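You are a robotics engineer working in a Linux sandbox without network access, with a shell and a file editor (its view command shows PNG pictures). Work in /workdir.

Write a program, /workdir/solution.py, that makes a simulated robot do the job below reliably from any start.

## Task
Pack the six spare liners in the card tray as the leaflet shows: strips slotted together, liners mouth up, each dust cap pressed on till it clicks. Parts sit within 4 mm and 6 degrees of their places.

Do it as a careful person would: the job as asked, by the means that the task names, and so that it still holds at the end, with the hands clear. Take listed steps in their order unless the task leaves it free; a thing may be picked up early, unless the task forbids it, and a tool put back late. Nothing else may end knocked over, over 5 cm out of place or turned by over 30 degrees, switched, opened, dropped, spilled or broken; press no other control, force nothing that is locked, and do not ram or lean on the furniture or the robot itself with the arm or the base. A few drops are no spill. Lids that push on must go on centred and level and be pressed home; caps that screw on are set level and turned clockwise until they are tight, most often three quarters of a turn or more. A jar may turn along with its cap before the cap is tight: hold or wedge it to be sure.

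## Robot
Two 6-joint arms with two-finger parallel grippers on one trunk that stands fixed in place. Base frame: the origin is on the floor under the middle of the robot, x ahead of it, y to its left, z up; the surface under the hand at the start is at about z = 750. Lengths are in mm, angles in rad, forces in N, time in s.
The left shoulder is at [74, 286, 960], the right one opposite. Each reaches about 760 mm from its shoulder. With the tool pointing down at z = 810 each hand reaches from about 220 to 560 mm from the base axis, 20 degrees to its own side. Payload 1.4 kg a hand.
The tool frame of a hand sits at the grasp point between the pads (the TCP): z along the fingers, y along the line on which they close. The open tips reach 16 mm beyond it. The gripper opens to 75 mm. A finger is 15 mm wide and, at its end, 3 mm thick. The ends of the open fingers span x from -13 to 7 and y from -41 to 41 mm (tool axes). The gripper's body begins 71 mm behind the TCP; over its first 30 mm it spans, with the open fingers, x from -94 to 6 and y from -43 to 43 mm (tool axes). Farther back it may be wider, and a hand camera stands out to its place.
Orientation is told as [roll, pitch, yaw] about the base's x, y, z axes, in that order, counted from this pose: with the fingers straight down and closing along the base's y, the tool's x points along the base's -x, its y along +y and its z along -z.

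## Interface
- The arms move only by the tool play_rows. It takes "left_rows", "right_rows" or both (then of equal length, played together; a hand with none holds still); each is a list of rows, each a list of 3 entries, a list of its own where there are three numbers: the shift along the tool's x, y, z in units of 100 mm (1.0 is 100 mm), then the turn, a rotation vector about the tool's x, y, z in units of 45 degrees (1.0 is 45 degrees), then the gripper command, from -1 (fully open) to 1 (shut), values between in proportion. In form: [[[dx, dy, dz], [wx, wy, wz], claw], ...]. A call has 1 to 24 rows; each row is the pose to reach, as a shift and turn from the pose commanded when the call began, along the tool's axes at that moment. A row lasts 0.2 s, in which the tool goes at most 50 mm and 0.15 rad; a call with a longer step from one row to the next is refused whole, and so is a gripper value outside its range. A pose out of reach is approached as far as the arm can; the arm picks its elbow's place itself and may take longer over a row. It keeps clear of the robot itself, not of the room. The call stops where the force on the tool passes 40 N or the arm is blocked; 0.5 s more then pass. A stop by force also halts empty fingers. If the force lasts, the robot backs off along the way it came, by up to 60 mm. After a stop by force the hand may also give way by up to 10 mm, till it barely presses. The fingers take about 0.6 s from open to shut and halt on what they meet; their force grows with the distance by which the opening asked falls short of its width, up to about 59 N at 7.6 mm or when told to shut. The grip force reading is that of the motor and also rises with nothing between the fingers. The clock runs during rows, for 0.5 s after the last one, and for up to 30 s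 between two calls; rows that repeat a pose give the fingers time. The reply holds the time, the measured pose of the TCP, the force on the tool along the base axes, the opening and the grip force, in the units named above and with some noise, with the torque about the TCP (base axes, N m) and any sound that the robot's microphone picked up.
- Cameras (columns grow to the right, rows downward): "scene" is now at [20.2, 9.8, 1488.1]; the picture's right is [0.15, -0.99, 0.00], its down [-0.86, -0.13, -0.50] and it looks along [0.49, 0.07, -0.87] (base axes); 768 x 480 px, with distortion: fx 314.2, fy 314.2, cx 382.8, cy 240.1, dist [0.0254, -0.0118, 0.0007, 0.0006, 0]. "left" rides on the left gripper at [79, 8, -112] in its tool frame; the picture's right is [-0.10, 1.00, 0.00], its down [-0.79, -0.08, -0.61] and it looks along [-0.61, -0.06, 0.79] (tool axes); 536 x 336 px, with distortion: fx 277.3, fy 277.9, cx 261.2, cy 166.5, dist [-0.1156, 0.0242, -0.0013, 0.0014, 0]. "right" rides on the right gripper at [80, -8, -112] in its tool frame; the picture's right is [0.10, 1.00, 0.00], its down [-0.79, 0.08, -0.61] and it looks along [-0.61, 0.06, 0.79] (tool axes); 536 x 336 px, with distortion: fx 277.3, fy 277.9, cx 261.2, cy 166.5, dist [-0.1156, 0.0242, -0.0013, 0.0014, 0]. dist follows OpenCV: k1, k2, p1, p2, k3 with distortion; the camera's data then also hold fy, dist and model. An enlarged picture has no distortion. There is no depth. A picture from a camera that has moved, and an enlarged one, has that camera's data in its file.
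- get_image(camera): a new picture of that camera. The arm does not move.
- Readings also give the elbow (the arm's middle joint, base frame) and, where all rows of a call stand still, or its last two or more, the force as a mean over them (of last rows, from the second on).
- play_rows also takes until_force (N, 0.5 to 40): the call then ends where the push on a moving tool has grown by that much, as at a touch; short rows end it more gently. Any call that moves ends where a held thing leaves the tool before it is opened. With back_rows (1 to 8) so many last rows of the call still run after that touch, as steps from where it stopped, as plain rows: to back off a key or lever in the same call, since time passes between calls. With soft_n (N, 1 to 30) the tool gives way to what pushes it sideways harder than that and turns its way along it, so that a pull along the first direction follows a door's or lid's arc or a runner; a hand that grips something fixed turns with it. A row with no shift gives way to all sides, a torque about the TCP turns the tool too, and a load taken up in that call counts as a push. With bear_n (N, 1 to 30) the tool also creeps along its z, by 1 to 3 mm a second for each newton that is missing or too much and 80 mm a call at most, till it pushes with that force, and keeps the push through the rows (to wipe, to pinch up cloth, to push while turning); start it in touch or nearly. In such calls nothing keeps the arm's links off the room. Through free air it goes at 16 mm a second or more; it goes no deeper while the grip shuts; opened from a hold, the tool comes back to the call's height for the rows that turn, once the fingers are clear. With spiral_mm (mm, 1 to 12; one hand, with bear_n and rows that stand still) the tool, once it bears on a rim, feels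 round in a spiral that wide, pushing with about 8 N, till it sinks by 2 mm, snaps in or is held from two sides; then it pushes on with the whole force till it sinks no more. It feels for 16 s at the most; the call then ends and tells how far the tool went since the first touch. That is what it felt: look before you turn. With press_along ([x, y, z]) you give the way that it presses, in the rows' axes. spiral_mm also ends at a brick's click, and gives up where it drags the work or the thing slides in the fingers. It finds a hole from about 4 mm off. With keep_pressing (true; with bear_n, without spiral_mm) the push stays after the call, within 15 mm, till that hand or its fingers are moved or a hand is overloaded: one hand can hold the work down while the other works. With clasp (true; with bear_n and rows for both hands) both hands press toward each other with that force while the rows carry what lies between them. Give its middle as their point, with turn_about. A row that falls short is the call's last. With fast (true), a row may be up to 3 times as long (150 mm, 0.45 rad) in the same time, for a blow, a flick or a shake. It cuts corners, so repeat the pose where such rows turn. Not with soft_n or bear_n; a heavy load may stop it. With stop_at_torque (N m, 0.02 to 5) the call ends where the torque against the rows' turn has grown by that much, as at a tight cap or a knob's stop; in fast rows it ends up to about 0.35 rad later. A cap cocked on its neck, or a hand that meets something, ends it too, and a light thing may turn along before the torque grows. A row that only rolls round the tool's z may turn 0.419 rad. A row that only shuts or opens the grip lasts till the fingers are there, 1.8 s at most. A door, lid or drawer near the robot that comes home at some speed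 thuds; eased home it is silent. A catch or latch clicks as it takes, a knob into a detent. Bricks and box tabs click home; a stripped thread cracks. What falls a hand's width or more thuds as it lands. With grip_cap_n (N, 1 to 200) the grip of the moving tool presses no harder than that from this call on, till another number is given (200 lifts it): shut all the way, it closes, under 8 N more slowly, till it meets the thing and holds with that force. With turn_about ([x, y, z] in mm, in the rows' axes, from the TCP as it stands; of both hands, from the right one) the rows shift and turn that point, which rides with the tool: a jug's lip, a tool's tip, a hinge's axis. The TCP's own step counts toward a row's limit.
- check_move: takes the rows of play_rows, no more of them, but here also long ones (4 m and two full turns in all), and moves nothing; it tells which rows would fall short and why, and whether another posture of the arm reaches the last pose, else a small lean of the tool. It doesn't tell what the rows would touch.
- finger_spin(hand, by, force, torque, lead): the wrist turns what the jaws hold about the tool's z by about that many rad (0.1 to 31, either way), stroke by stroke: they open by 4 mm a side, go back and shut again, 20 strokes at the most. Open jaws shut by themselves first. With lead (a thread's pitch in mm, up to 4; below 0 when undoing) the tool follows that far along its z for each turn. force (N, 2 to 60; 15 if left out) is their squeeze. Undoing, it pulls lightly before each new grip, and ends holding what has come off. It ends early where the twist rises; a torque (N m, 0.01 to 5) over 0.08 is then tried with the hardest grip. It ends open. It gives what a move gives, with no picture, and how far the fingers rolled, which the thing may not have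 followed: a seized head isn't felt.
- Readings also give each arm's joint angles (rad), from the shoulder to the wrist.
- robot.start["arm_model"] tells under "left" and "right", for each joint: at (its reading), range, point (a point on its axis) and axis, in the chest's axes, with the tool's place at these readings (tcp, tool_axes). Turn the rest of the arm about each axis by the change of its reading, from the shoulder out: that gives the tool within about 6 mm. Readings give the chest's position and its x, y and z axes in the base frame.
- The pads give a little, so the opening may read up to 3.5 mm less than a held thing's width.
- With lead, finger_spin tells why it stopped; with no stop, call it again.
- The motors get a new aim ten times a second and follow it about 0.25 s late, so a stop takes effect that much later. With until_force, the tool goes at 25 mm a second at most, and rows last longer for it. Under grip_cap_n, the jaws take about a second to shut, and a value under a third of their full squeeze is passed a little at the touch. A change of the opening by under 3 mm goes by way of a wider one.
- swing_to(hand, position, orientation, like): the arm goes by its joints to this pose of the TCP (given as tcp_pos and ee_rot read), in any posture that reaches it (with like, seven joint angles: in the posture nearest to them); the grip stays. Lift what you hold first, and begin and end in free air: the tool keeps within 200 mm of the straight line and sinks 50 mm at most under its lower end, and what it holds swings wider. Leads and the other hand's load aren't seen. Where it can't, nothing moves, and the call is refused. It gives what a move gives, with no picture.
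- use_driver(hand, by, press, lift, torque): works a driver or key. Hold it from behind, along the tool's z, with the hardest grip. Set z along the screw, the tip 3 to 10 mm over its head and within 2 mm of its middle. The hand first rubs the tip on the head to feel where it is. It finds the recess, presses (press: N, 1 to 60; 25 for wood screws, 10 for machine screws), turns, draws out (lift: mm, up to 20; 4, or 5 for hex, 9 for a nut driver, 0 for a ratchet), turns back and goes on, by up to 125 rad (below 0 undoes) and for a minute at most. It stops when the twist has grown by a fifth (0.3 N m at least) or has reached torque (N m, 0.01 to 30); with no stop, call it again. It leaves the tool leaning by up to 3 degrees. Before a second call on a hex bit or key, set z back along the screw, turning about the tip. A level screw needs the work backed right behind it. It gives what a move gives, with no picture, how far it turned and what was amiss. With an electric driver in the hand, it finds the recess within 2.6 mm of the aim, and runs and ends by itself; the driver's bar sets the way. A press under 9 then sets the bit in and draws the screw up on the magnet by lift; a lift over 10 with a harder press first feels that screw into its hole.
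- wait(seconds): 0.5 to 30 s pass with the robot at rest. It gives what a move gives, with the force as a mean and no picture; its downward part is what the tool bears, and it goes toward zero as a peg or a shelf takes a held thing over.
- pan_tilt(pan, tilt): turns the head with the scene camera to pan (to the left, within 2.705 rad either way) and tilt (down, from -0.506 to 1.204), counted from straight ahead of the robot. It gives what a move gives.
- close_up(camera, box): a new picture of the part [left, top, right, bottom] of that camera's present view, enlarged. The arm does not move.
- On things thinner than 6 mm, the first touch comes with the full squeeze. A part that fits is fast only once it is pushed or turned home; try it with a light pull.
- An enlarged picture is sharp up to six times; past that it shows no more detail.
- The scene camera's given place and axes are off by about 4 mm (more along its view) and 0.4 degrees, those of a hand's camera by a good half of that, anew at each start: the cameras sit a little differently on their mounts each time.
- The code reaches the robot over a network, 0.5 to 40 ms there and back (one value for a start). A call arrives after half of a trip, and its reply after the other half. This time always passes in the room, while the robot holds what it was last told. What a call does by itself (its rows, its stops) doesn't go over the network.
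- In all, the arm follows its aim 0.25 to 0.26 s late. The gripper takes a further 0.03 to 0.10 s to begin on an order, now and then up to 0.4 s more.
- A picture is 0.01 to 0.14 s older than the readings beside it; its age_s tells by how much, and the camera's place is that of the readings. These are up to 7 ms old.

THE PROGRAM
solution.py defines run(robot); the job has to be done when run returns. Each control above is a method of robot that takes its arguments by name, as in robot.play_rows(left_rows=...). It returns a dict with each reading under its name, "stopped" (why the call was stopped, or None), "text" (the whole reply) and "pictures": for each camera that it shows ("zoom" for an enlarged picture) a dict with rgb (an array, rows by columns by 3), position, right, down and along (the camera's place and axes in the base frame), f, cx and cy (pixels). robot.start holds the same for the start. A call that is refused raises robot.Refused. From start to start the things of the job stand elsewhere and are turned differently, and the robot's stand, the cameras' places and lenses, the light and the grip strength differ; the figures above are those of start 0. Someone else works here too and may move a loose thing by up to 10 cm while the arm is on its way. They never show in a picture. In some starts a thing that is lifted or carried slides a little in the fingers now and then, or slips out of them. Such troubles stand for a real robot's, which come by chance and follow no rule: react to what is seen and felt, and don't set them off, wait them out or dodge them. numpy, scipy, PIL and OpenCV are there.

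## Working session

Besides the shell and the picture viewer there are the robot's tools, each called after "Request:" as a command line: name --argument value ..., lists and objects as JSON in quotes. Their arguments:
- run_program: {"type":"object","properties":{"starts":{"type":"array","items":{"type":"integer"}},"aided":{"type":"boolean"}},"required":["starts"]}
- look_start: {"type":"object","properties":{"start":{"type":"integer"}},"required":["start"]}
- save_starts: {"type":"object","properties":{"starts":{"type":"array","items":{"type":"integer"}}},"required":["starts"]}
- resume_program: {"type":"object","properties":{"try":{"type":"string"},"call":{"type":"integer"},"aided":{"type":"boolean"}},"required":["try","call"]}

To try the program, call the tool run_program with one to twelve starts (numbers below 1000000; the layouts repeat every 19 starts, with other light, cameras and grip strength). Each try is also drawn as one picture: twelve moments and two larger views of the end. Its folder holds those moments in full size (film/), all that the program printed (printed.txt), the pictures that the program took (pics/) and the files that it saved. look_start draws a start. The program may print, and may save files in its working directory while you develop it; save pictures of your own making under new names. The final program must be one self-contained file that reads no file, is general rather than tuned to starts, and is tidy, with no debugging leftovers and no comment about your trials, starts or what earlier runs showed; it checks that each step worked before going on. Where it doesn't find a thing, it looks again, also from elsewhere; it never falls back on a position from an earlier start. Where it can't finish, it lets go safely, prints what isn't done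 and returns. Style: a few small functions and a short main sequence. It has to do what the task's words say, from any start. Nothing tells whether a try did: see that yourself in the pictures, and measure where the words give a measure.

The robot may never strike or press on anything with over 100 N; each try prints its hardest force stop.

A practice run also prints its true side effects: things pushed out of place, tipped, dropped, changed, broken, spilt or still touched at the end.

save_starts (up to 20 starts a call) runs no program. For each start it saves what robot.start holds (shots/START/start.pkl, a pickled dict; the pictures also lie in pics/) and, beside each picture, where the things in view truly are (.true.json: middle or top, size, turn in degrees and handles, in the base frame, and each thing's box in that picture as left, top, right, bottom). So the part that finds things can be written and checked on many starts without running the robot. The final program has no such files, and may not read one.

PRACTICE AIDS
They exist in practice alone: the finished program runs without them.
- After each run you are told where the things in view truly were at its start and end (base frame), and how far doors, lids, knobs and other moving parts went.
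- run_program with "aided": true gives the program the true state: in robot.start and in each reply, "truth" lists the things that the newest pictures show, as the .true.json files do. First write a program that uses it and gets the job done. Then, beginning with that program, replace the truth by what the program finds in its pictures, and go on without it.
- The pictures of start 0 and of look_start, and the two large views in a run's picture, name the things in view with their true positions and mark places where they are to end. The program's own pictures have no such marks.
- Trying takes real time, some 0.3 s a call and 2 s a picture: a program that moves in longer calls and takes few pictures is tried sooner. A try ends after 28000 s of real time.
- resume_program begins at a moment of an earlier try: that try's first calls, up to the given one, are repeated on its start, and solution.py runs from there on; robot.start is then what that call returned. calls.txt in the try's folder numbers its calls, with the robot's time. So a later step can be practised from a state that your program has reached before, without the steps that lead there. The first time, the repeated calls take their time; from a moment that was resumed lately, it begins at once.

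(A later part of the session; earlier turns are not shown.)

```bash
cd /workdir; cat > solution.py <<'E'
import numpy as np, cv2
def run(robot):
    r=robot.swing_to(hand='left',position=[100,600,1050],orientation=[0,-0.5,1.4])
    print(r['text'])
    r=robot.swing_to(hand='right',position=[100,-600,1050],orientation=[0,-0.5,-1.4])
    print(r['text'])
    r=robot.pan_tilt(pan=0.0,tilt=0.95)
    print(r['text'], r.keys())
    r=robot.get_image(camera='scene')
    print(r['text'], r.keys())
    c=r['pictures']['scene']
    def px(p):
        d=np.array(p)-c['position']; return c['cx']+c['f']*d@c['right']/(d@c['along']), c['cy']+c['f']*d@c['down']/(d@c['along'])
    for t in r.get('truth',[]): print(t)
    tr=[t for t in r['truth'] if 'tray' in t['name']][0]['centre']
    pts=[([780,-100,880],220)]+[([780,y,z],110) for y in (0,-200) for z in (920,810)]+[(t['centre'],128) for t in r['truth'] if 'cap' not in t['name'] and 'short' not in t['name']]+[(t['centre'],100) for t in r['truth'] if 'cap' in t['name']][3:5]
    for p,w in pts:
        u,v=px(p); h=w*480/768
        r=robot.close_up(camera='scene',box=[u-w/2,v-h/2,u+w/2,v+h/2])
    print(r['text'], {k:(v if k!='rgb' else v.shape) for k,v in r['pictures']['zoom'].items()})
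E
```

```text
(no output)
```

Request:
run_program --starts '[0]' --aided true

```text
start 0: the program ran to its end; ended at 5 s after 19 calls; force stops 0; side effects: none; picture: runs/003_start0/film.png
truly, at the start (base frame, mm): brown card tray middle [430.0, -77.0, 777.0], turned -62.0 degrees; long card strip middle [560.0, -320.0, 789.0], turned -90.0 degrees; short card strip middle [470.0, -320.0, 789.0], turned -90.0 degrees; short card strip middle [515.0, -320.0, 789.0], turned -90.0 degrees; spare glass liner middle [683.0, 171.0, 812.0], turned 131.0 degrees; spare glass liner middle [544.0, 430.0, 812.0], turned -168.0 degrees; spare glass liner middle [360.0, 129.0, 812.0], turned 77.0 degrees; spare glass liner middle [618.0, 257.0, 812.0], turned -85.0 degrees; spare glass liner middle [359.0, 420.0, 812.0], turned -69.0 degrees; spare glass liner middle [327.0, 286.0, 812.0], turned -132.0 degrees; yellow dust cap middle [520.0, -475.0, 758.0], turned 81.0 degrees; yellow dust cap middle [616.0, -356.0, 758.0], turned -84.0 degrees; yellow dust cap middle [624.0, -239.0, 758.0], turned 176.0 degrees; yellow dust cap middle [319.0, -395.0, 758.0], turned -61.0 degrees; yellow dust cap middle [334.0, -307.0, 758.0], turned -24.0 degrees; yellow dust cap middle [259.0, -210.0, 758.0], turned -65.0 degrees
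truly, at the end (base frame, mm): brown card tray middle [430.0, -77.0, 777.0], turned -62.0 degrees; long card strip middle [560.0, -320.0, 789.0], turned -90.0 degrees; short card strip middle [470.0, -320.0, 789.0], turned -90.0 degrees; short card strip middle [515.0, -320.0, 789.0], turned -90.0 degrees; spare glass liner middle [683.0, 171.0, 812.0], turned 131.0 degrees; spare glass liner middle [544.0, 430.0, 812.0], turned -168.0 degrees; spare glass liner middle [360.0, 129.0, 812.0], turned 77.0 degrees; spare glass liner middle [618.0, 257.0, 812.0], turned -85.0 degrees; spare glass liner middle [359.0, 420.0, 812.0], turned -69.0 degrees; spare glass liner middle [327.0, 286.0, 812.0], turned -132.0 degrees; yellow dust cap middle [520.0, -475.0, 758.0], turned 81.0 degrees; yellow dust cap middle [616.0, -356.0, 758.0], turned -84.0 degrees; yellow dust cap middle [624.0, -239.0, 758.0], turned 176.0 degrees; yellow dust cap middle [319.0, -395.0, 758.0], turned -61.0 degrees; yellow dust cap middle [334.0, -307.0, 758.0], turned -24.0 degrees; yellow dust cap middle [259.0, -210.0, 758.0], turned -65.0 degrees
ip', 'centre': [560.0, -320.0, 789.0], 'size': [200.0, 3.0, 66.0], 'yaw': -90.0, 'tilt': 0, 'foot_top_z': [756.0, 822.0]}
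{'name': 'short card strip', 'centre': [470.0, -320.0, 789.0], 'size': [135.0, 3.0, 66.0], 'yaw': -90.0, 'tilt': 0, 'foot_top_z': [756.0, 822.0]}
{'name': 'short card strip', 'centre': [515.0, -320.0, 789.0], 'size': [135.0, 3.0, 66.0], 'yaw': -90.0, 'tilt': 0, 'foot_top_z': [756.0, 822.0]}
{'name': 'spare glass liner', 'centre': [683.0, 171.0, 812.0], 'size': [57.0, 57.0, 125.0], 'yaw': 131.0, 'tilt': 0, 'foot_top_z': [750.0, 875.0]}
{'name': 'spare glass liner', 'centre': [544.0, 430.0, 812.0], 'size': [57.0, 57.0, 125.0], 'yaw': -168.0, 'tilt': 0, 'foot_top_z': [750.0, 875.0]}
{'name': 'spare glass liner', 'centre': [360.0, 129.0, 812.0], 'size': [57.0, 57.0, 125.0], 'yaw': 77.0, 'tilt': 0, 'foot_top_z': [750.0, 875.0]}
{'name': 'spare glass liner', 'centre': [618.0, 257.0, 812.0], 'size': [57.0, 57.0, 125.0], 'yaw': -85.0, 'tilt': 0, 'foot_top_z': [750.0, 875.0]}
{'name': 'spare glass liner', 'centre': [359.0, 420.0, 812.0], 'size': [57.0, 57.0, 125.0], 'yaw': -69.0, 'tilt': 0, 'foot_top_z': [750.0, 875.0]}
{'name': 'spare glass liner', 'centre': [327.0, 286.0, 812.0], 'size': [57.0, 57.0, 125.0], 'yaw': -132.0, 'tilt': 0, 'foot_top_z': [750.0, 875.0]}
{'name': 'yellow dust cap', 'centre': [520.0, -475.0, 758.0], 'size': [40.0, 39.0, 15.0], 'yaw': 81.0, 'tilt': 0, 'foot_top_z': [750.0, 765.0]}
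{'name': 'yellow dust cap', 'centre': [616.0, -356.0, 758.0], 'size': [40.0, 39.0, 15.0], 'yaw': -84.0, 'tilt': 0, 'foot_top_z': [750.0, 765.0]}
{'name': 'yellow dust cap', 'centre': [624.0, -239.0, 758.0], 'size': [40.0, 39.0, 15.0], 'yaw': 176.0, 'tilt': 0, 'foot_top_z': [750.0, 765.0]}
{'name': 'yellow dust cap', 'centre': [319.0, -395.0, 758.0], 'size': [40.0, 39.0, 15.0], 'yaw': -61.0, 'tilt': 0, 'foot_top_z': [750.0, 765.0]}
{'name': 'yellow dust cap', 'centre': [334.0, -307.0, 758.0], 'size': [40.0, 39.0, 15.0], 'yaw': -24.0, 'tilt': 0, 'foot_top_z': [750.0, 765.0]}
{'name': 'yellow dust cap', 'centre': [259.0, -210.0, 758.0], 'size': [40.0, 39.0, 15.0], 'yaw': -65.0, 'tilt': 0, 'foot_top_z': [750.0, 765.0]}
7.69 times; it has an f, cx and cy of its own {'position': array([2.7400e+01, 1.0000e-01, 1.4953e+03]), 'right': array([ 5.e-04, -1.e+00,  0.e+00]), 'down': array([-8.132e-01, -4.000e-04, -5.820e-01]), 'along': array([ 5.820e-01,  3.000e-04, -8.132e-01]), 'f': 2416.7, 'cx': -563.8, 'cy': -315.6, 'age_s': 0.02, 'rgb': (480, 768, 3)}
```

```bash
cd /workdir; ls runs/003_start0 runs/003_start0/*/; head -c 3500 runs/003_start0/printed.txt; cat runs/003_start0/calls.txt | head -8; cat > mont.py <<'E'
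import sys, cv2, numpy as np
def mont(out, files, cols=2, scale=1.0):
    ims=[cv2.imread(f) if isinstance(f,str) else f for f in files]
    h=max(i.shape[0] for i in ims); w=max(i.shape[1] for i in ims)
    rows=(len(ims)+cols-1)//cols
    m=np.zeros((rows*h,cols*w,3),np.uint8)
    for k,i in enumerate(ims): m[k//cols*h:k//cols*h+i.shape[0],k%cols*w:k%cols*w+i.shape[1]]=i
    if scale!=1: m=cv2.resize(m,None,fx=scale,fy=scale,interpolation=cv2.INTER_AREA if scale<1 else cv2.INTER_CUBIC)
    cv2.imwrite(out,m)
if __name__=='__main__': mont(sys.argv[1],sys.argv[4:],int(sys.argv[2]),float(sys.argv[3]))
E
python3 mont.py v/a.png 2 1 $(ls runs/003_start0/pics/*.png | grep -v 000_ | head -6); python3 mont.py v/b.png 2 1 $(ls runs/003_start0/pics/*.png | grep -v 000_ | sed -n '7,9p;11p;14,15p')
```

```text
runs/003_start0:
calls.txt
film
film.png
pics
printed.txt
solution.py

runs/003_start0/film/:
00_0s.png
01_0s.png
02_0s.png
03_5s.png
04_5s.png
05_5s.png
06_5s.png
07_5s.png
08_5s.png
09_5s.png
10_5s.png
11_5s.png

runs/003_start0/pics/:
000_left.json
000_left.png
000_right.json
000_right.png
000_scene.json
000_scene.png
004_scene.json
004_scene.png
005_zoom.json
005_zoom.png
006_zoom.json
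006_zoom.png
007_zoom.json
007_zoom.png
008_zoom.json
008_zoom.png
009_zoom.json
009_zoom.png
010_zoom.json
010_zoom.png
011_zoom.json
011_zoom.png
012_zoom.json
012_zoom.png
013_zoom.json
013_zoom.png
014_zoom.json
014_zoom.png
015_zoom.json
015_zoom.png
016_zoom.json
016_zoom.png
017_zoom.json
017_zoom.png
018_zoom.json
018_zoom.png
019_zoom.json
019_zoom.png
time: 2.2
left_tcp_pos: [100.0, 599.9, 1048.9]
left_ee_rot: [0.007, -0.488, 1.407]
left_force: [-0.3, 0.6, 1.3]
left_ft_torque: [0.01, 0.06, 0.01]
left_gripper_width: 75.0
left_finger_force: 0.1
left_joint angles: [-1.44, -0.138, 0.0, 1.707, 1.084, 1.562, -0.03]
left_elbow: [57.9, 283.9, 1221.0]
right_tcp_pos: [232.5, -497.6, 981.0]
right_ee_rot: [-0.014, 0.01, -0.007]
right_force: [0.2, 0.5, 0.2]
right_ft_torque: [-0.02, -0.02, -0.04]
right_gripper_width: 75.0
right_finger_force: 0.0
right_joint angles: [-0.731, 0.079, 0.0, 1.742, 1.321, 1.588, -0.726]
right_elbow: [90.0, -327.0, 1223.1]
chest position: [-0.1, 0.0, 960.1]
chest axes: [[1.0, 0.0001, 0.0], [-0.0001, 1.0, 0.0], [0.0, 0.0, 1.0]]
head pan, tilt: [0.147, 1.052]
time: 3.4
left_tcp_pos: [99.7, 599.9, 1048.9]
left_ee_rot: [0.007, -0.488, 1.405]
left_force: [1.1, 2.1, 1.2]
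left_ft_torque: [-0.08, 0.06, 0.03]
left_gripper_width: 75.0
left_finger_force: 0.1
left_joint angles: [-1.44, -0.138, 0.0, 1.707, 1.084, 1.562, -0.031]
left_elbow: [57.9, 283.9, 1221.0]
right_tcp_pos: [98.6, -597.8, 1042.4]
right_ee_rot: [-0.007, -0.471, -1.391]
right_force: [0.3, 0.8, -2.4]
right_ft_torque: [-0.03, 0.04, -0.03]
right_gripper_width: 75.0
right_finger_force: 0.1
right_joint angles: [-1.443, -0.136, 0.0, 1.726, 1.08, 1.553, -0.047]
right_elbow: [58.0, -284.0, 1222.0]
chest position: [-0.1, 0.0, 960.1]
chest axes: [[1.0, -0.0001, 0.0], [0.0001, 1.0, 0.0], [0.0, 0.0, 1.0]]
head pan, tilt: [0.147, 1.052]
time: 4.5
left_tcp_pos: [99.7, 599.9, 1048.9]
left_ee_rot: [0.007, -0.488, 1.405]
left_force: [1.0, 0.6, 1.6]
left_ft_torque: [0.0, 0.01, 0.02]
left_gripper_width: 75.0
left_finger_force: 0.1
left_joint angles: [-1.44, -0.138, 0.0, 1.707, 1.084, 1.562, -0.031]
left_elbow: [57.9, 283.9, 1221.0]
right_tcp_pos: [98.6, -597.9, 1042.4]
right_ee_rot: [-0.007, -0.471, -1.391]
right_force: [-0.4, 0.6, -1.0]
right_ft_torque: [0.02, 0.05, -0.01]
right_gripper_width: 75.0
right_finger_force: 0.1
right_joint angles: [-1.443, -0.136, 0.0, 1.726, 1.08, 1.555, -0.047]
right_elbow: [58.0, -284.0, 1222.0]
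chest position: [-0.1, 0.0, 960.1]
chest axes: [[1.0, 0.0, 0.0], [0.0, 1.0, 0.0], [0.0, 0.0, 1.0]]
head pan, tilt: [0.0, 0.949] dict_keys(['stopped', 'text', 'time', 'left_tcp_pos', 'left_ee_rot', 'left_force', 'left_ft_torque', 'left_gripper_width', 'left_finger_force', 'left_joint angles', 'left_elbow', 'right_tcp_pos', 'right_ee_rot', 'right_force', 'right_ft_torque', 'right_gripper_width', 'right_finger_force', 'right_joint angles', 'right_elbow', 'chest position', 'chest axes', 'head pan, tilt', 'truth', 'pictures'])
taken dict_keys(['stopped', 'text', 'taken', 'truth', 'pictures'])
{'name': 'brown card tray', 'centre': [430.0, -77.0, 777.0], 'size': [208.0, 143.0, 54.0], 'yaw': -62.0, 'tilt': 0, 'foot_top_z': [750.0, 804.0]}
{'name': 'long card strip', 'centre': [560.0, -320.0, 789.0], 'size': [200.0, 3.0, 66.0], 'yaw': -90.0, 'tilt': 0, 'foot_top_z': [756.0, 822.0]}
{'name': 'short card strip', 'centre': [470.0, -320.0, 789.0], 'size': [135.0, 3.0, 66.0], 'yaw': -90.0, 'tilt': 0, 'foot_top_z': [756.0, 822.0]}
{'name': 'short card strip', 'centre': [515.0, -320.0, 789.0], 'size': [135.0, 3.0, 66.0], 'yaw': -90.0, 'tilt': 0, 'foot_top_z': [756.0, 822.0]}
{'name': 'spare glass liner', 'centre': [683.0, 171.0, 812.0], 'size': [57.0, 57.0, 125.0], 'yaw': 131.0, 'tilt': 0, 'foot_top_z': [750.0, 875.0]}
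{'name': 'spare glass liner', 'centre': [544.0, 430.0, 812.0], 'size': [57.0, 57.0, 125.0], 'yaw': -168.0, 'til1 2.2 s swing_to
2 3.4 s swing_to
3 4.5 s pan_tilt
4 4.5 s get_image
5 4.6 s close_up
6 4.6 s close_up
7 4.6 s close_up
8 4.7 s close_up
```

View /workdir/v/a.png

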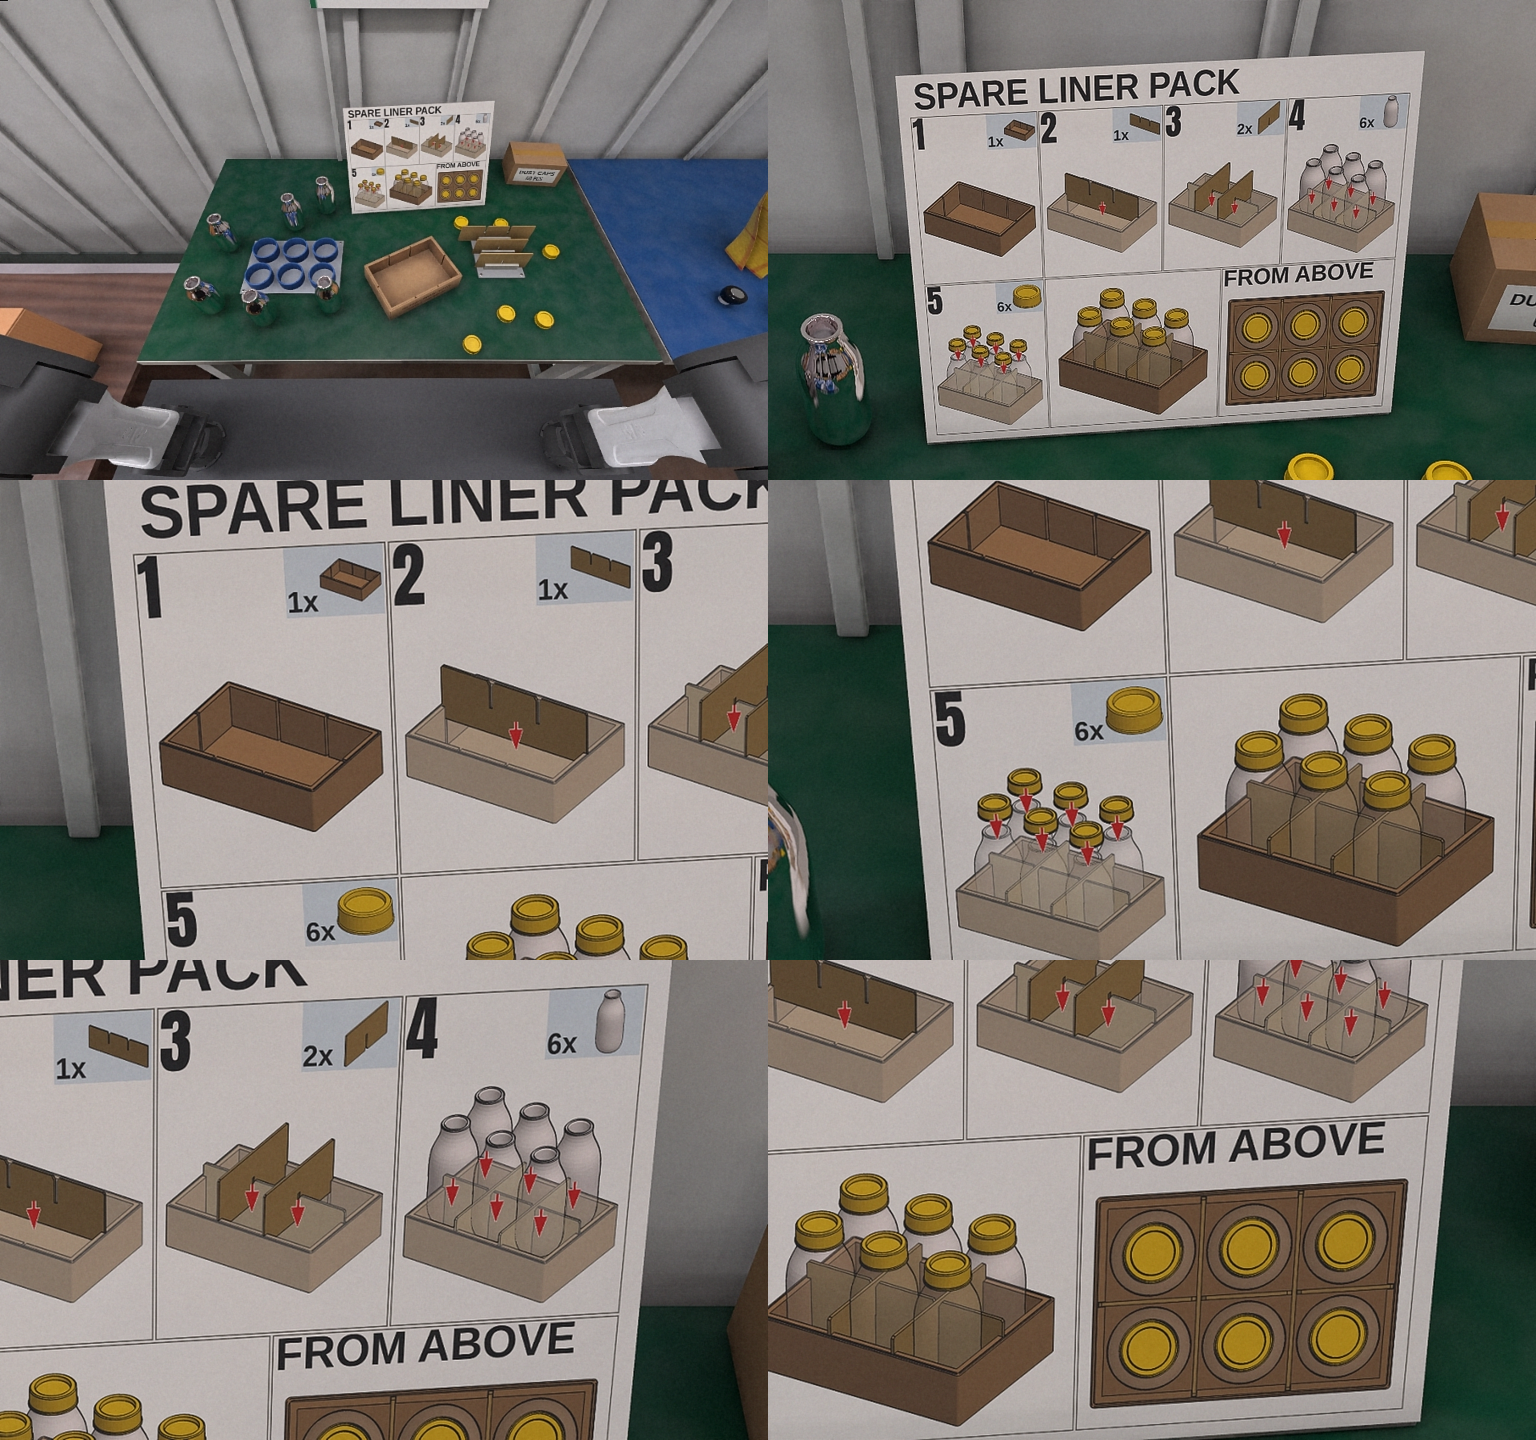

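View /workdir/v/b.png

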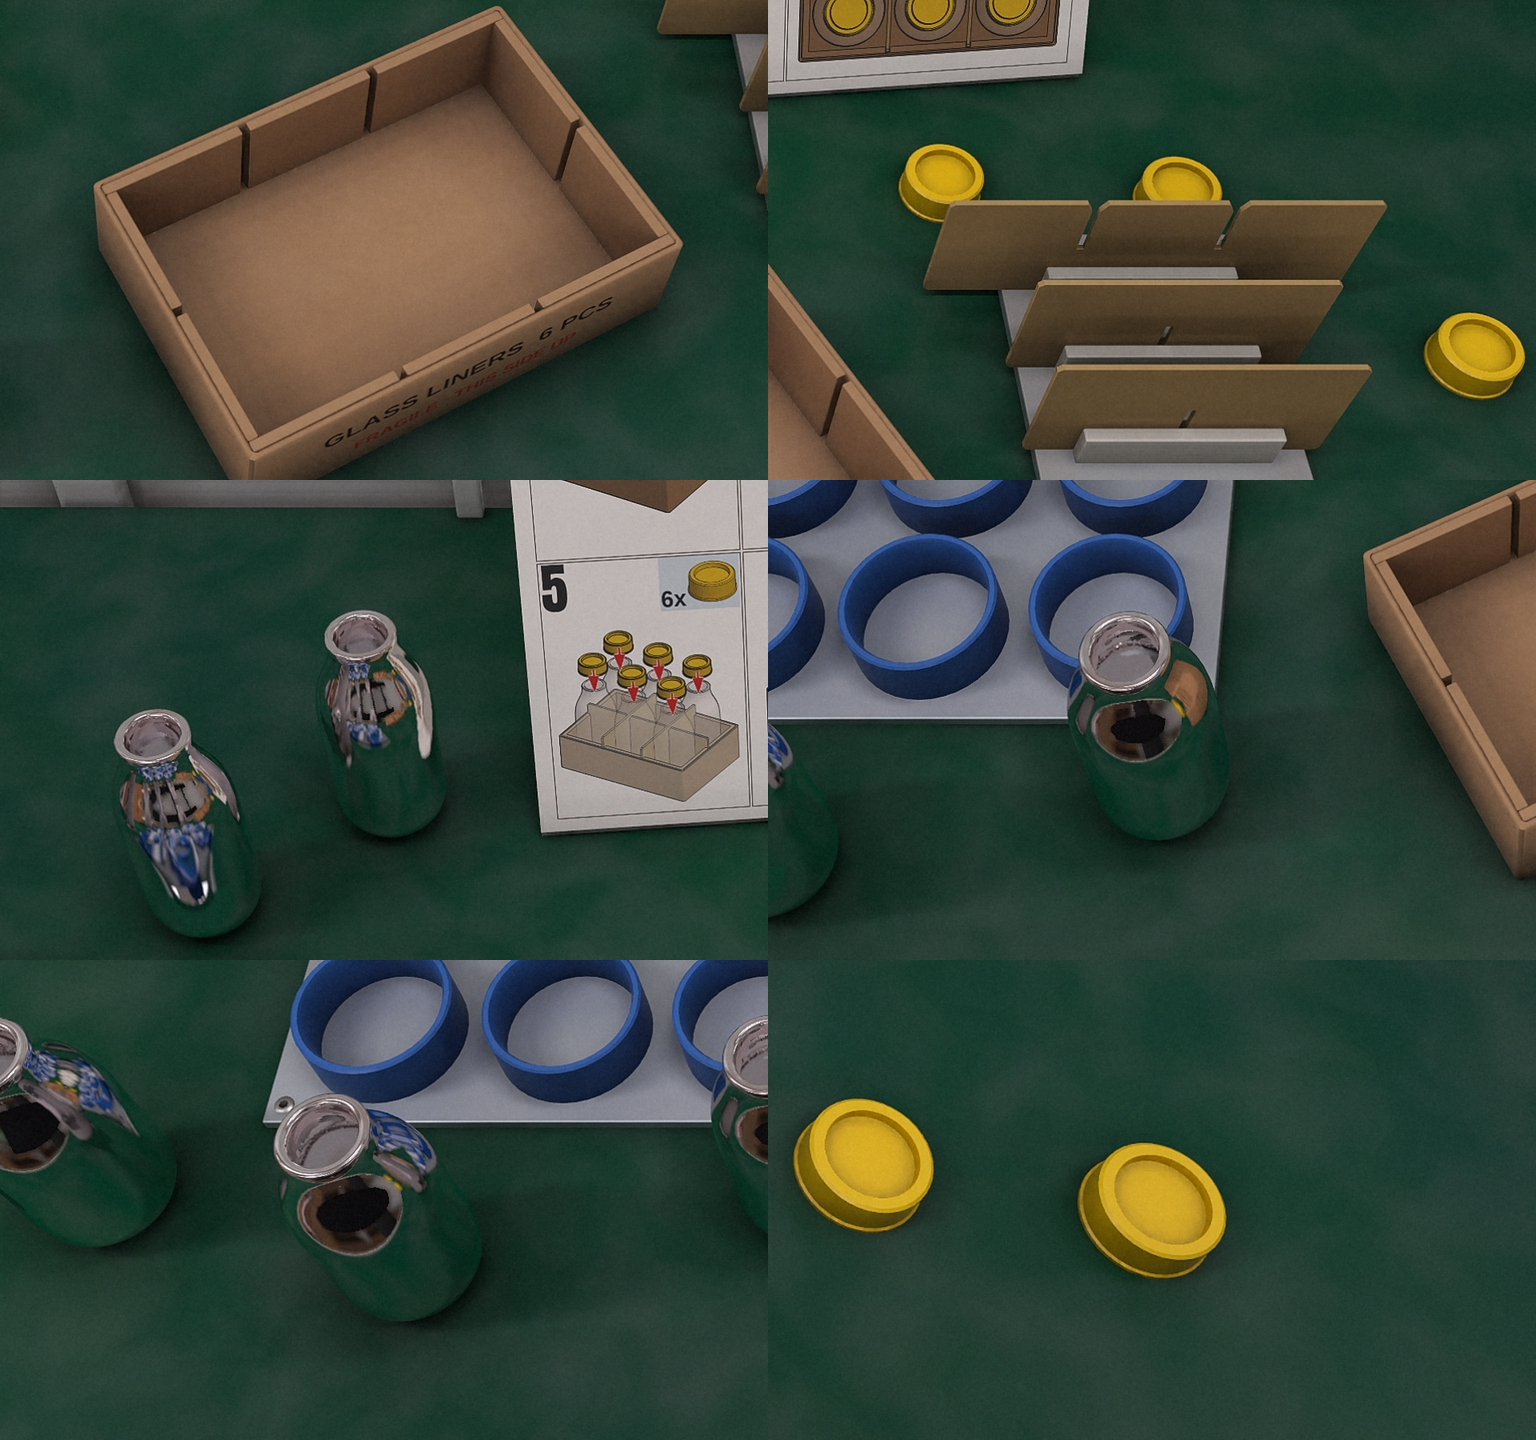

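```bash
cd /workdir; cat > solution.py <<'E'
import numpy as np, cv2, pickle, time, os
def run(robot):
    t0=time.time()
    r=robot.swing_to(hand='left',position=[100,600,1050],orientation=[0,-0.5,1.4])
    r=robot.swing_to(hand='right',position=[100,-600,1050],orientation=[0,-0.5,-1.4])
    r=robot.pan_tilt(pan=0.0,tilt=0.95)
    print(time.time()-t0)
    r=robot.get_image(camera='scene')
    print(time.time()-t0)
    c=r['pictures']['scene']; T=r['truth']
    pickle.dump(T,open('truth.pkl','wb'))
    def px(p):
        d=np.array(p)-c['position']; return c['cx']+c['f']*d@c['right']/(d@c['along']), c['cy']+c['f']*d@c['down']/(d@c['along'])
    for u in (90,280,440):
        for v in (140,240):
            robot.close_up(camera='scene',box=[u,v,u+208,v+130])
    pts=[(t['centre'],100) for t in T if t['tilt']>5]+[(t['centre'],160) for t in T if 'tray' in t['name'] or 'long' in t['name']]
    for p,w in pts:
        u,v=px(p); h=w*480/768
        r=robot.close_up(camera='scene',box=[u-w/2,v-h/2,u+w/2,v+h/2])
    print(time.time()-t0)
    r=robot.close_up(camera='scene',box=[300,150,400,350])
    print(r['text'],r['pictures']['zoom']['rgb'].shape, os.getcwd())
E
```

```text
(no output)
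```

Request:
run_program --starts '[5,10,11,7,4]' --aided true

```text
start 5: the program ran to its end; ended at 5 s after 14 calls; force stops 0; side effects: none; picture: runs/004_start5/film.png
truly, at the start (base frame, mm): brown card tray middle [457.0, 80.0, 777.0], turned 79.0 degrees; long card strip middle [560.0, -220.0, 789.0], turned -90.0 degrees; short card strip middle [470.0, -220.0, 789.0], turned -90.0 degrees; short card strip middle [515.0, -220.0, 789.0], turned -90.0 degrees; spare glass liner middle [328.0, 435.0, 812.0], turned 3.0 degrees; spare glass liner middle [301.0, 162.0, 812.0], turned 111.0 degrees; spare glass liner middle [279.0, 77.0, 812.0], turned 179.0 degrees; spare glass liner middle [296.0, 247.0, 812.0], turned -171.0 degrees; spare glass liner middle [625.0, 369.0, 812.0], turned 66.0 degrees; spare glass liner middle [630.0, 248.0, 805.0], turned 163.0 degrees; yellow dust cap middle [407.0, -108.0, 758.0], turned -90.0 degrees; yellow dust cap middle [392.0, -353.0, 758.0], turned 17.0 degrees; yellow dust cap middle [274.0, -243.0, 758.0], turned -55.0 degrees; yellow dust cap middle [540.0, -389.0, 758.0], turned -78.0 degrees; yellow dust cap middle [338.0, -107.0, 758.0], turned 160.0 degrees; yellow dust cap middle [351.0, -231.0, 758.0], turned -46.0 degrees
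truly, at the end (base frame, mm): brown card tray middle [457.0, 80.0, 777.0], turned 79.0 degrees; long card strip middle [560.0, -220.0, 789.0], turned -90.0 degrees; short card strip middle [470.0, -220.0, 789.0], turned -90.0 degrees; short card strip middle [515.0, -220.0, 789.0], turned -90.0 degrees; spare glass liner middle [328.0, 435.0, 812.0], turned 3.0 degrees; spare glass liner middle [301.0, 162.0, 812.0], turned 111.0 degrees; spare glass liner middle [279.0, 77.0, 812.0], turned 179.0 degrees; spare glass liner middle [296.0, 247.0, 812.0], turned -171.0 degrees; spare glass liner middle [625.0, 369.0, 812.0], turned 66.0 degrees; spare glass liner middle [630.0, 248.0, 805.0], turned 163.0 degrees; yellow dust cap middle [407.0, -108.0, 758.0], turned -90.0 degrees; yellow dust cap middle [392.0, -353.0, 758.0], turned 17.0 degrees; yellow dust cap middle [274.0, -243.0, 758.0], turned -55.0 degrees; yellow dust cap middle [540.0, -389.0, 758.0], turned -78.0 degrees; yellow dust cap middle [338.0, -107.0, 758.0], turned 160.0 degrees; yellow dust cap middle [351.0, -231.0, 758.0], turned -46.0 degrees
3.405604362487793
4.939068078994751
14.913150548934937
2.41 times; it has an f, cx and cy of its own (480, 768, 3) /workdir/runs/004_start5

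start 10: the program ran to its end; ended at 6 s after 15 calls; force stops 0; side effects: none; picture: runs/004_start10/film.png
truly, at the start (base frame, mm): brown card tray middle [383.0, 145.0, 777.0], turned -178.0 degrees; long card strip middle [560.0, -120.0, 789.0], turned -90.0 degrees; short card strip middle [470.0, -120.0, 789.0], turned -90.0 degrees; short card strip middle [515.0, -120.0, 789.0], turned -90.0 degrees; spare glass liner middle [386.0, 609.0, 812.0], turned -11.0 degrees; spare glass liner middle [289.0, 367.0, 812.0], turned 179.0 degrees; spare glass liner middle [432.0, 250.0, 809.0], turned 111.0 degrees; spare glass liner middle [585.0, 508.0, 813.0], turned -158.0 degrees; spare glass liner middle [322.0, 493.0, 812.0], turned 42.0 degrees; spare glass liner middle [550.0, 216.0, 779.0], turned -164.0 degrees; yellow dust cap middle [334.0, 277.0, 758.0], turned -95.0 degrees; yellow dust cap middle [372.0, -22.0, 758.0], turned 82.0 degrees; yellow dust cap middle [441.0, -4.0, 758.0], turned 150.0 degrees; yellow dust cap middle [529.0, 83.0, 758.0], turned 93.0 degrees; yellow dust cap middle [349.0, -163.0, 758.0], turned -143.0 degrees; yellow dust cap middle [343.0, -259.0, 758.0], turned -143.0 degrees
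truly, at the end (base frame, mm): brown card tray middle [383.0, 145.0, 777.0], turned -178.0 degrees; long card strip middle [560.0, -120.0, 789.0], turned -90.0 degrees; short card strip middle [470.0, -120.0, 789.0], turned -90.0 degrees; short card strip middle [515.0, -120.0, 789.0], turned -90.0 degrees; spare glass liner middle [386.0, 609.0, 812.0], turned -11.0 degrees; spare glass liner middle [289.0, 367.0, 812.0], turned 179.0 degrees; spare glass liner middle [432.0, 250.0, 809.0], turned 111.0 degrees; spare glass liner middle [585.0, 508.0, 813.0], turned -158.0 degrees; spare glass liner middle [322.0, 493.0, 812.0], turned 42.0 degrees; spare glass liner middle [550.0, 216.0, 779.0], turned -164.0 degrees; yellow dust cap middle [334.0, 277.0, 758.0], turned -95.0 degrees; yellow dust cap middle [372.0, -22.0, 758.0], turned 82.0 degrees; yellow dust cap middle [441.0, -4.0, 758.0], turned 150.0 degrees; yellow dust cap middle [529.0, 83.0, 758.0], turned 93.0 degrees; yellow dust cap middle [349.0, -163.0, 758.0], turned -143.0 degrees; yellow dust cap middle [343.0, -259.0, 758.0], turned -143.0 degrees
4.502278804779053
6.550429344177246
17.508546113967896
2.40 times; it has an f, cx and cy of its own (480, 768, 3) /workdir/runs/004_start10

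start 11: the program ran to its end; ended at 5 s after 14 calls; force stops 0; side effects: none; picture: runs/004_start11/film.png
truly, at the start (base frame, mm): brown card tray middle [477.0, 127.0, 777.0], turned -2.0 degrees; long card strip middle [560.0, -170.0, 789.0], turned -90.0 degrees; short card strip middle [470.0, -170.0, 789.0], turned -90.0 degrees; short card strip middle [515.0, -170.0, 789.0], turned -90.0 degrees; spare glass liner middle [315.0, 305.0, 812.0], turned -115.0 degrees; spare glass liner middle [434.0, 390.0, 818.0], turned -90.0 degrees; spare glass liner middle [514.0, 590.0, 812.0], turned 98.0 degrees; spare glass liner middle [609.0, 526.0, 812.0], turned 120.0 degrees; spare glass liner middle [309.0, 192.0, 812.0], turned 130.0 degrees; spare glass liner middle [638.0, 325.0, 799.0], turned 91.0 degrees; yellow dust cap middle [490.0, -20.0, 758.0], turned 171.0 degrees; yellow dust cap middle [322.0, -256.0, 758.0], turned -133.0 degrees; yellow dust cap middle [310.0, 84.0, 758.0], turned 31.0 degrees; yellow dust cap middle [289.0, -103.0, 758.0], turned -101.0 degrees; yellow dust cap middle [424.0, -33.0, 758.0], turned -126.0 degrees; yellow dust cap middle [653.0, -194.0, 758.0], turned 150.0 degrees
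truly, at the end (base frame, mm): brown card tray middle [477.0, 127.0, 777.0], turned -2.0 degrees; long card strip middle [560.0, -170.0, 789.0], turned -90.0 degrees; short card strip middle [470.0, -170.0, 789.0], turned -90.0 degrees; short card strip middle [515.0, -170.0, 789.0], turned -90.0 degrees; spare glass liner middle [315.0, 305.0, 812.0], turned -115.0 degrees; spare glass liner middle [434.0, 390.0, 818.0], turned -90.0 degrees; spare glass liner middle [514.0, 590.0, 812.0], turned 98.0 degrees; spare glass liner middle [609.0, 526.0, 812.0], turned 120.0 degrees; spare glass liner middle [309.0, 192.0, 812.0], turned 130.0 degrees; spare glass liner middle [638.0, 325.0, 799.0], turned 91.0 degrees; yellow dust cap middle [490.0, -20.0, 758.0], turned 171.0 degrees; yellow dust cap middle [322.0, -256.0, 758.0], turned -133.0 degrees; yellow dust cap middle [310.0, 84.0, 758.0], turned 31.0 degrees; yellow dust cap middle [289.0, -103.0, 758.0], turned -101.0 degrees; yellow dust cap middle [424.0, -33.0, 758.0], turned -126.0 degrees; yellow dust cap middle [653.0, -194.0, 758.0], turned 150.0 degrees
3.197497606277466
4.855000734329224
14.904063940048218
2.41 times; it has an f, cx and cy of its own (480, 768, 3) /workdir/runs/004_start11

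start 7: the program ran to its end; ended at 6 s after 14 calls; force stops 0; side effects: none; picture: runs/004_start7/film.png
truly, at the start (base frame, mm): brown card tray middle [445.0, 60.0, 777.0], turned -90.0 degrees; long card strip middle [560.0, -220.0, 789.0], turned -90.0 degrees; short card strip middle [470.0, -220.0, 789.0], turned -90.0 degrees; short card strip middle [515.0, -220.0, 789.0], turned -90.0 degrees; spare glass liner middle [632.0, 429.0, 812.0], turned 47.0 degrees; spare glass liner middle [470.0, 532.0, 812.0], turned 118.0 degrees; spare glass liner middle [309.0, 179.0, 812.0], turned 14.0 degrees; spare glass liner middle [313.0, 297.0, 812.0], turned -128.0 degrees; spare glass liner middle [574.0, 104.0, 813.0], turned 89.0 degrees; spare glass liner middle [624.0, 149.0, 778.0], turned 42.0 degrees; yellow dust cap middle [414.0, -101.0, 758.0], turned -110.0 degrees; yellow dust cap middle [276.0, -204.0, 758.0], turned 154.0 degrees; yellow dust cap middle [362.0, -215.0, 758.0], turned -106.0 degrees; yellow dust cap middle [308.0, -93.0, 758.0], turned -92.0 degrees; yellow dust cap middle [305.0, 85.0, 758.0], turned -27.0 degrees; yellow dust cap middle [365.0, -364.0, 758.0], turned -110.0 degrees
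truly, at the end (base frame, mm): brown card tray middle [445.0, 60.0, 777.0], turned -90.0 degrees; long card strip middle [560.0, -220.0, 789.0], turned -90.0 degrees; short card strip middle [470.0, -220.0, 789.0], turned -90.0 degrees; short card strip middle [515.0, -220.0, 789.0], turned -90.0 degrees; spare glass liner middle [632.0, 429.0, 812.0], turned 47.0 degrees; spare glass liner middle [470.0, 532.0, 812.0], turned 118.0 degrees; spare glass liner middle [309.0, 179.0, 812.0], turned 14.0 degrees; spare glass liner middle [313.0, 297.0, 812.0], turned -128.0 degrees; spare glass liner middle [574.0, 104.0, 813.0], turned 89.0 degrees; spare glass liner middle [624.0, 149.0, 778.0], turned 42.0 degrees; yellow dust cap middle [414.0, -101.0, 758.0], turned -110.0 degrees; yellow dust cap middle [276.0, -204.0, 758.0], turned 154.0 degrees; yellow dust cap middle [362.0, -215.0, 758.0], turned -106.0 degrees; yellow dust cap middle [308.0, -93.0, 758.0], turned -92.0 degrees; yellow dust cap middle [305.0, 85.0, 758.0], turned -27.0 degrees; yellow dust cap middle [365.0, -364.0, 758.0], turned -110.0 degrees
3.6091456413269043
5.337777614593506
13.471232175827026
2.40 times; it has an f, cx and cy of its own (480, 768, 3) /workdir/runs/004_start7

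start 4: the program ran to its end; ended at 5 s after 13 calls; force stops 0; side effects: none; picture: runs/004_start4/film.png
truly, at the start (base frame, mm): brown card tray middle [511.0, 54.0, 777.0], turned 7.0 degrees; long card strip middle [660.0, -120.0, 789.0], turned -90.0 degrees; short card strip middle [570.0, -120.0, 789.0], turned -90.0 degrees; short card strip middle [615.0, -120.0, 789.0], turned -90.0 degrees; spare glass liner middle [399.0, 220.0, 812.0], turned -1.0 degrees; spare glass liner middle [394.0, 302.0, 812.0], turned -82.0 degrees; spare glass liner middle [534.0, 358.0, 818.0], turned -90.0 degrees; spare glass liner middle [717.0, 403.0, 812.0], turned -147.0 degrees; spare glass liner middle [654.0, 239.0, 812.0], turned -110.0 degrees; spare glass liner middle [431.0, 389.0, 812.0], turned -74.0 degrees; yellow dust cap middle [703.0, 87.0, 758.0], turned 85.0 degrees; yellow dust cap middle [451.0, -90.0, 758.0], turned -95.0 degrees; yellow dust cap middle [469.0, -309.0, 758.0], turned 165.0 degrees; yellow dust cap middle [522.0, 186.0, 758.0], turned 142.0 degrees; yellow dust cap middle [425.0, -155.0, 758.0], turned -155.0 degrees; yellow dust cap middle [546.0, -247.0, 758.0], turned 80.0 degrees
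truly, at the end (base frame, mm): brown card tray middle [511.0, 54.0, 777.0], turned 7.0 degrees; long card strip middle [660.0, -120.0, 789.0], turned -90.0 degrees; short card strip middle [570.0, -120.0, 789.0], turned -90.0 degrees; short card strip middle [615.0, -120.0, 789.0], turned -90.0 degrees; spare glass liner middle [399.0, 220.0, 812.0], turned -1.0 degrees; spare glass liner middle [394.0, 302.0, 812.0], turned -82.0 degrees; spare glass liner middle [534.0, 358.0, 818.0], turned -90.0 degrees; spare glass liner middle [717.0, 403.0, 812.0], turned -147.0 degrees; spare glass liner middle [654.0, 239.0, 812.0], turned -110.0 degrees; spare glass liner middle [431.0, 389.0, 812.0], turned -74.0 degrees; yellow dust cap middle [703.0, 87.0, 758.0], turned 85.0 degrees; yellow dust cap middle [451.0, -90.0, 758.0], turned -95.0 degrees; yellow dust cap middle [469.0, -309.0, 758.0], turned 165.0 degrees; yellow dust cap middle [522.0, 186.0, 758.0], turned 142.0 degrees; yellow dust cap middle [425.0, -155.0, 758.0], turned -155.0 degrees; yellow dust cap middle [546.0, -247.0, 758.0], turned 80.0 degrees
3.371629238128662
5.099184274673462
14.34297800064087
2.41 times; it has an f, cx and cy of its own (480, 768, 3) /workdir/runs/004_start4
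```

```bash
cd /workdir; ls runs runs/*start5
```

```text
runs:
002_start0
003_start0
004_start10
004_start11
004_start4
004_start5
004_start7

runs/004_start5:
calls.txt
film
film.png
pics
printed.txt
solution.py
truth.pkl
```

```bash
cd /workdir; python3 mont.py v/a.png 2 1 runs/004_start5/pics/011_zoom.png runs/004_start10/pics/011_zoom.png runs/004_start10/pics/012_zoom.png runs/004_start11/pics/011_zoom.png runs/004_start7/pics/011_zoom.png runs/004_start4/pics/004_scene.png
```

```text
(no output)
```

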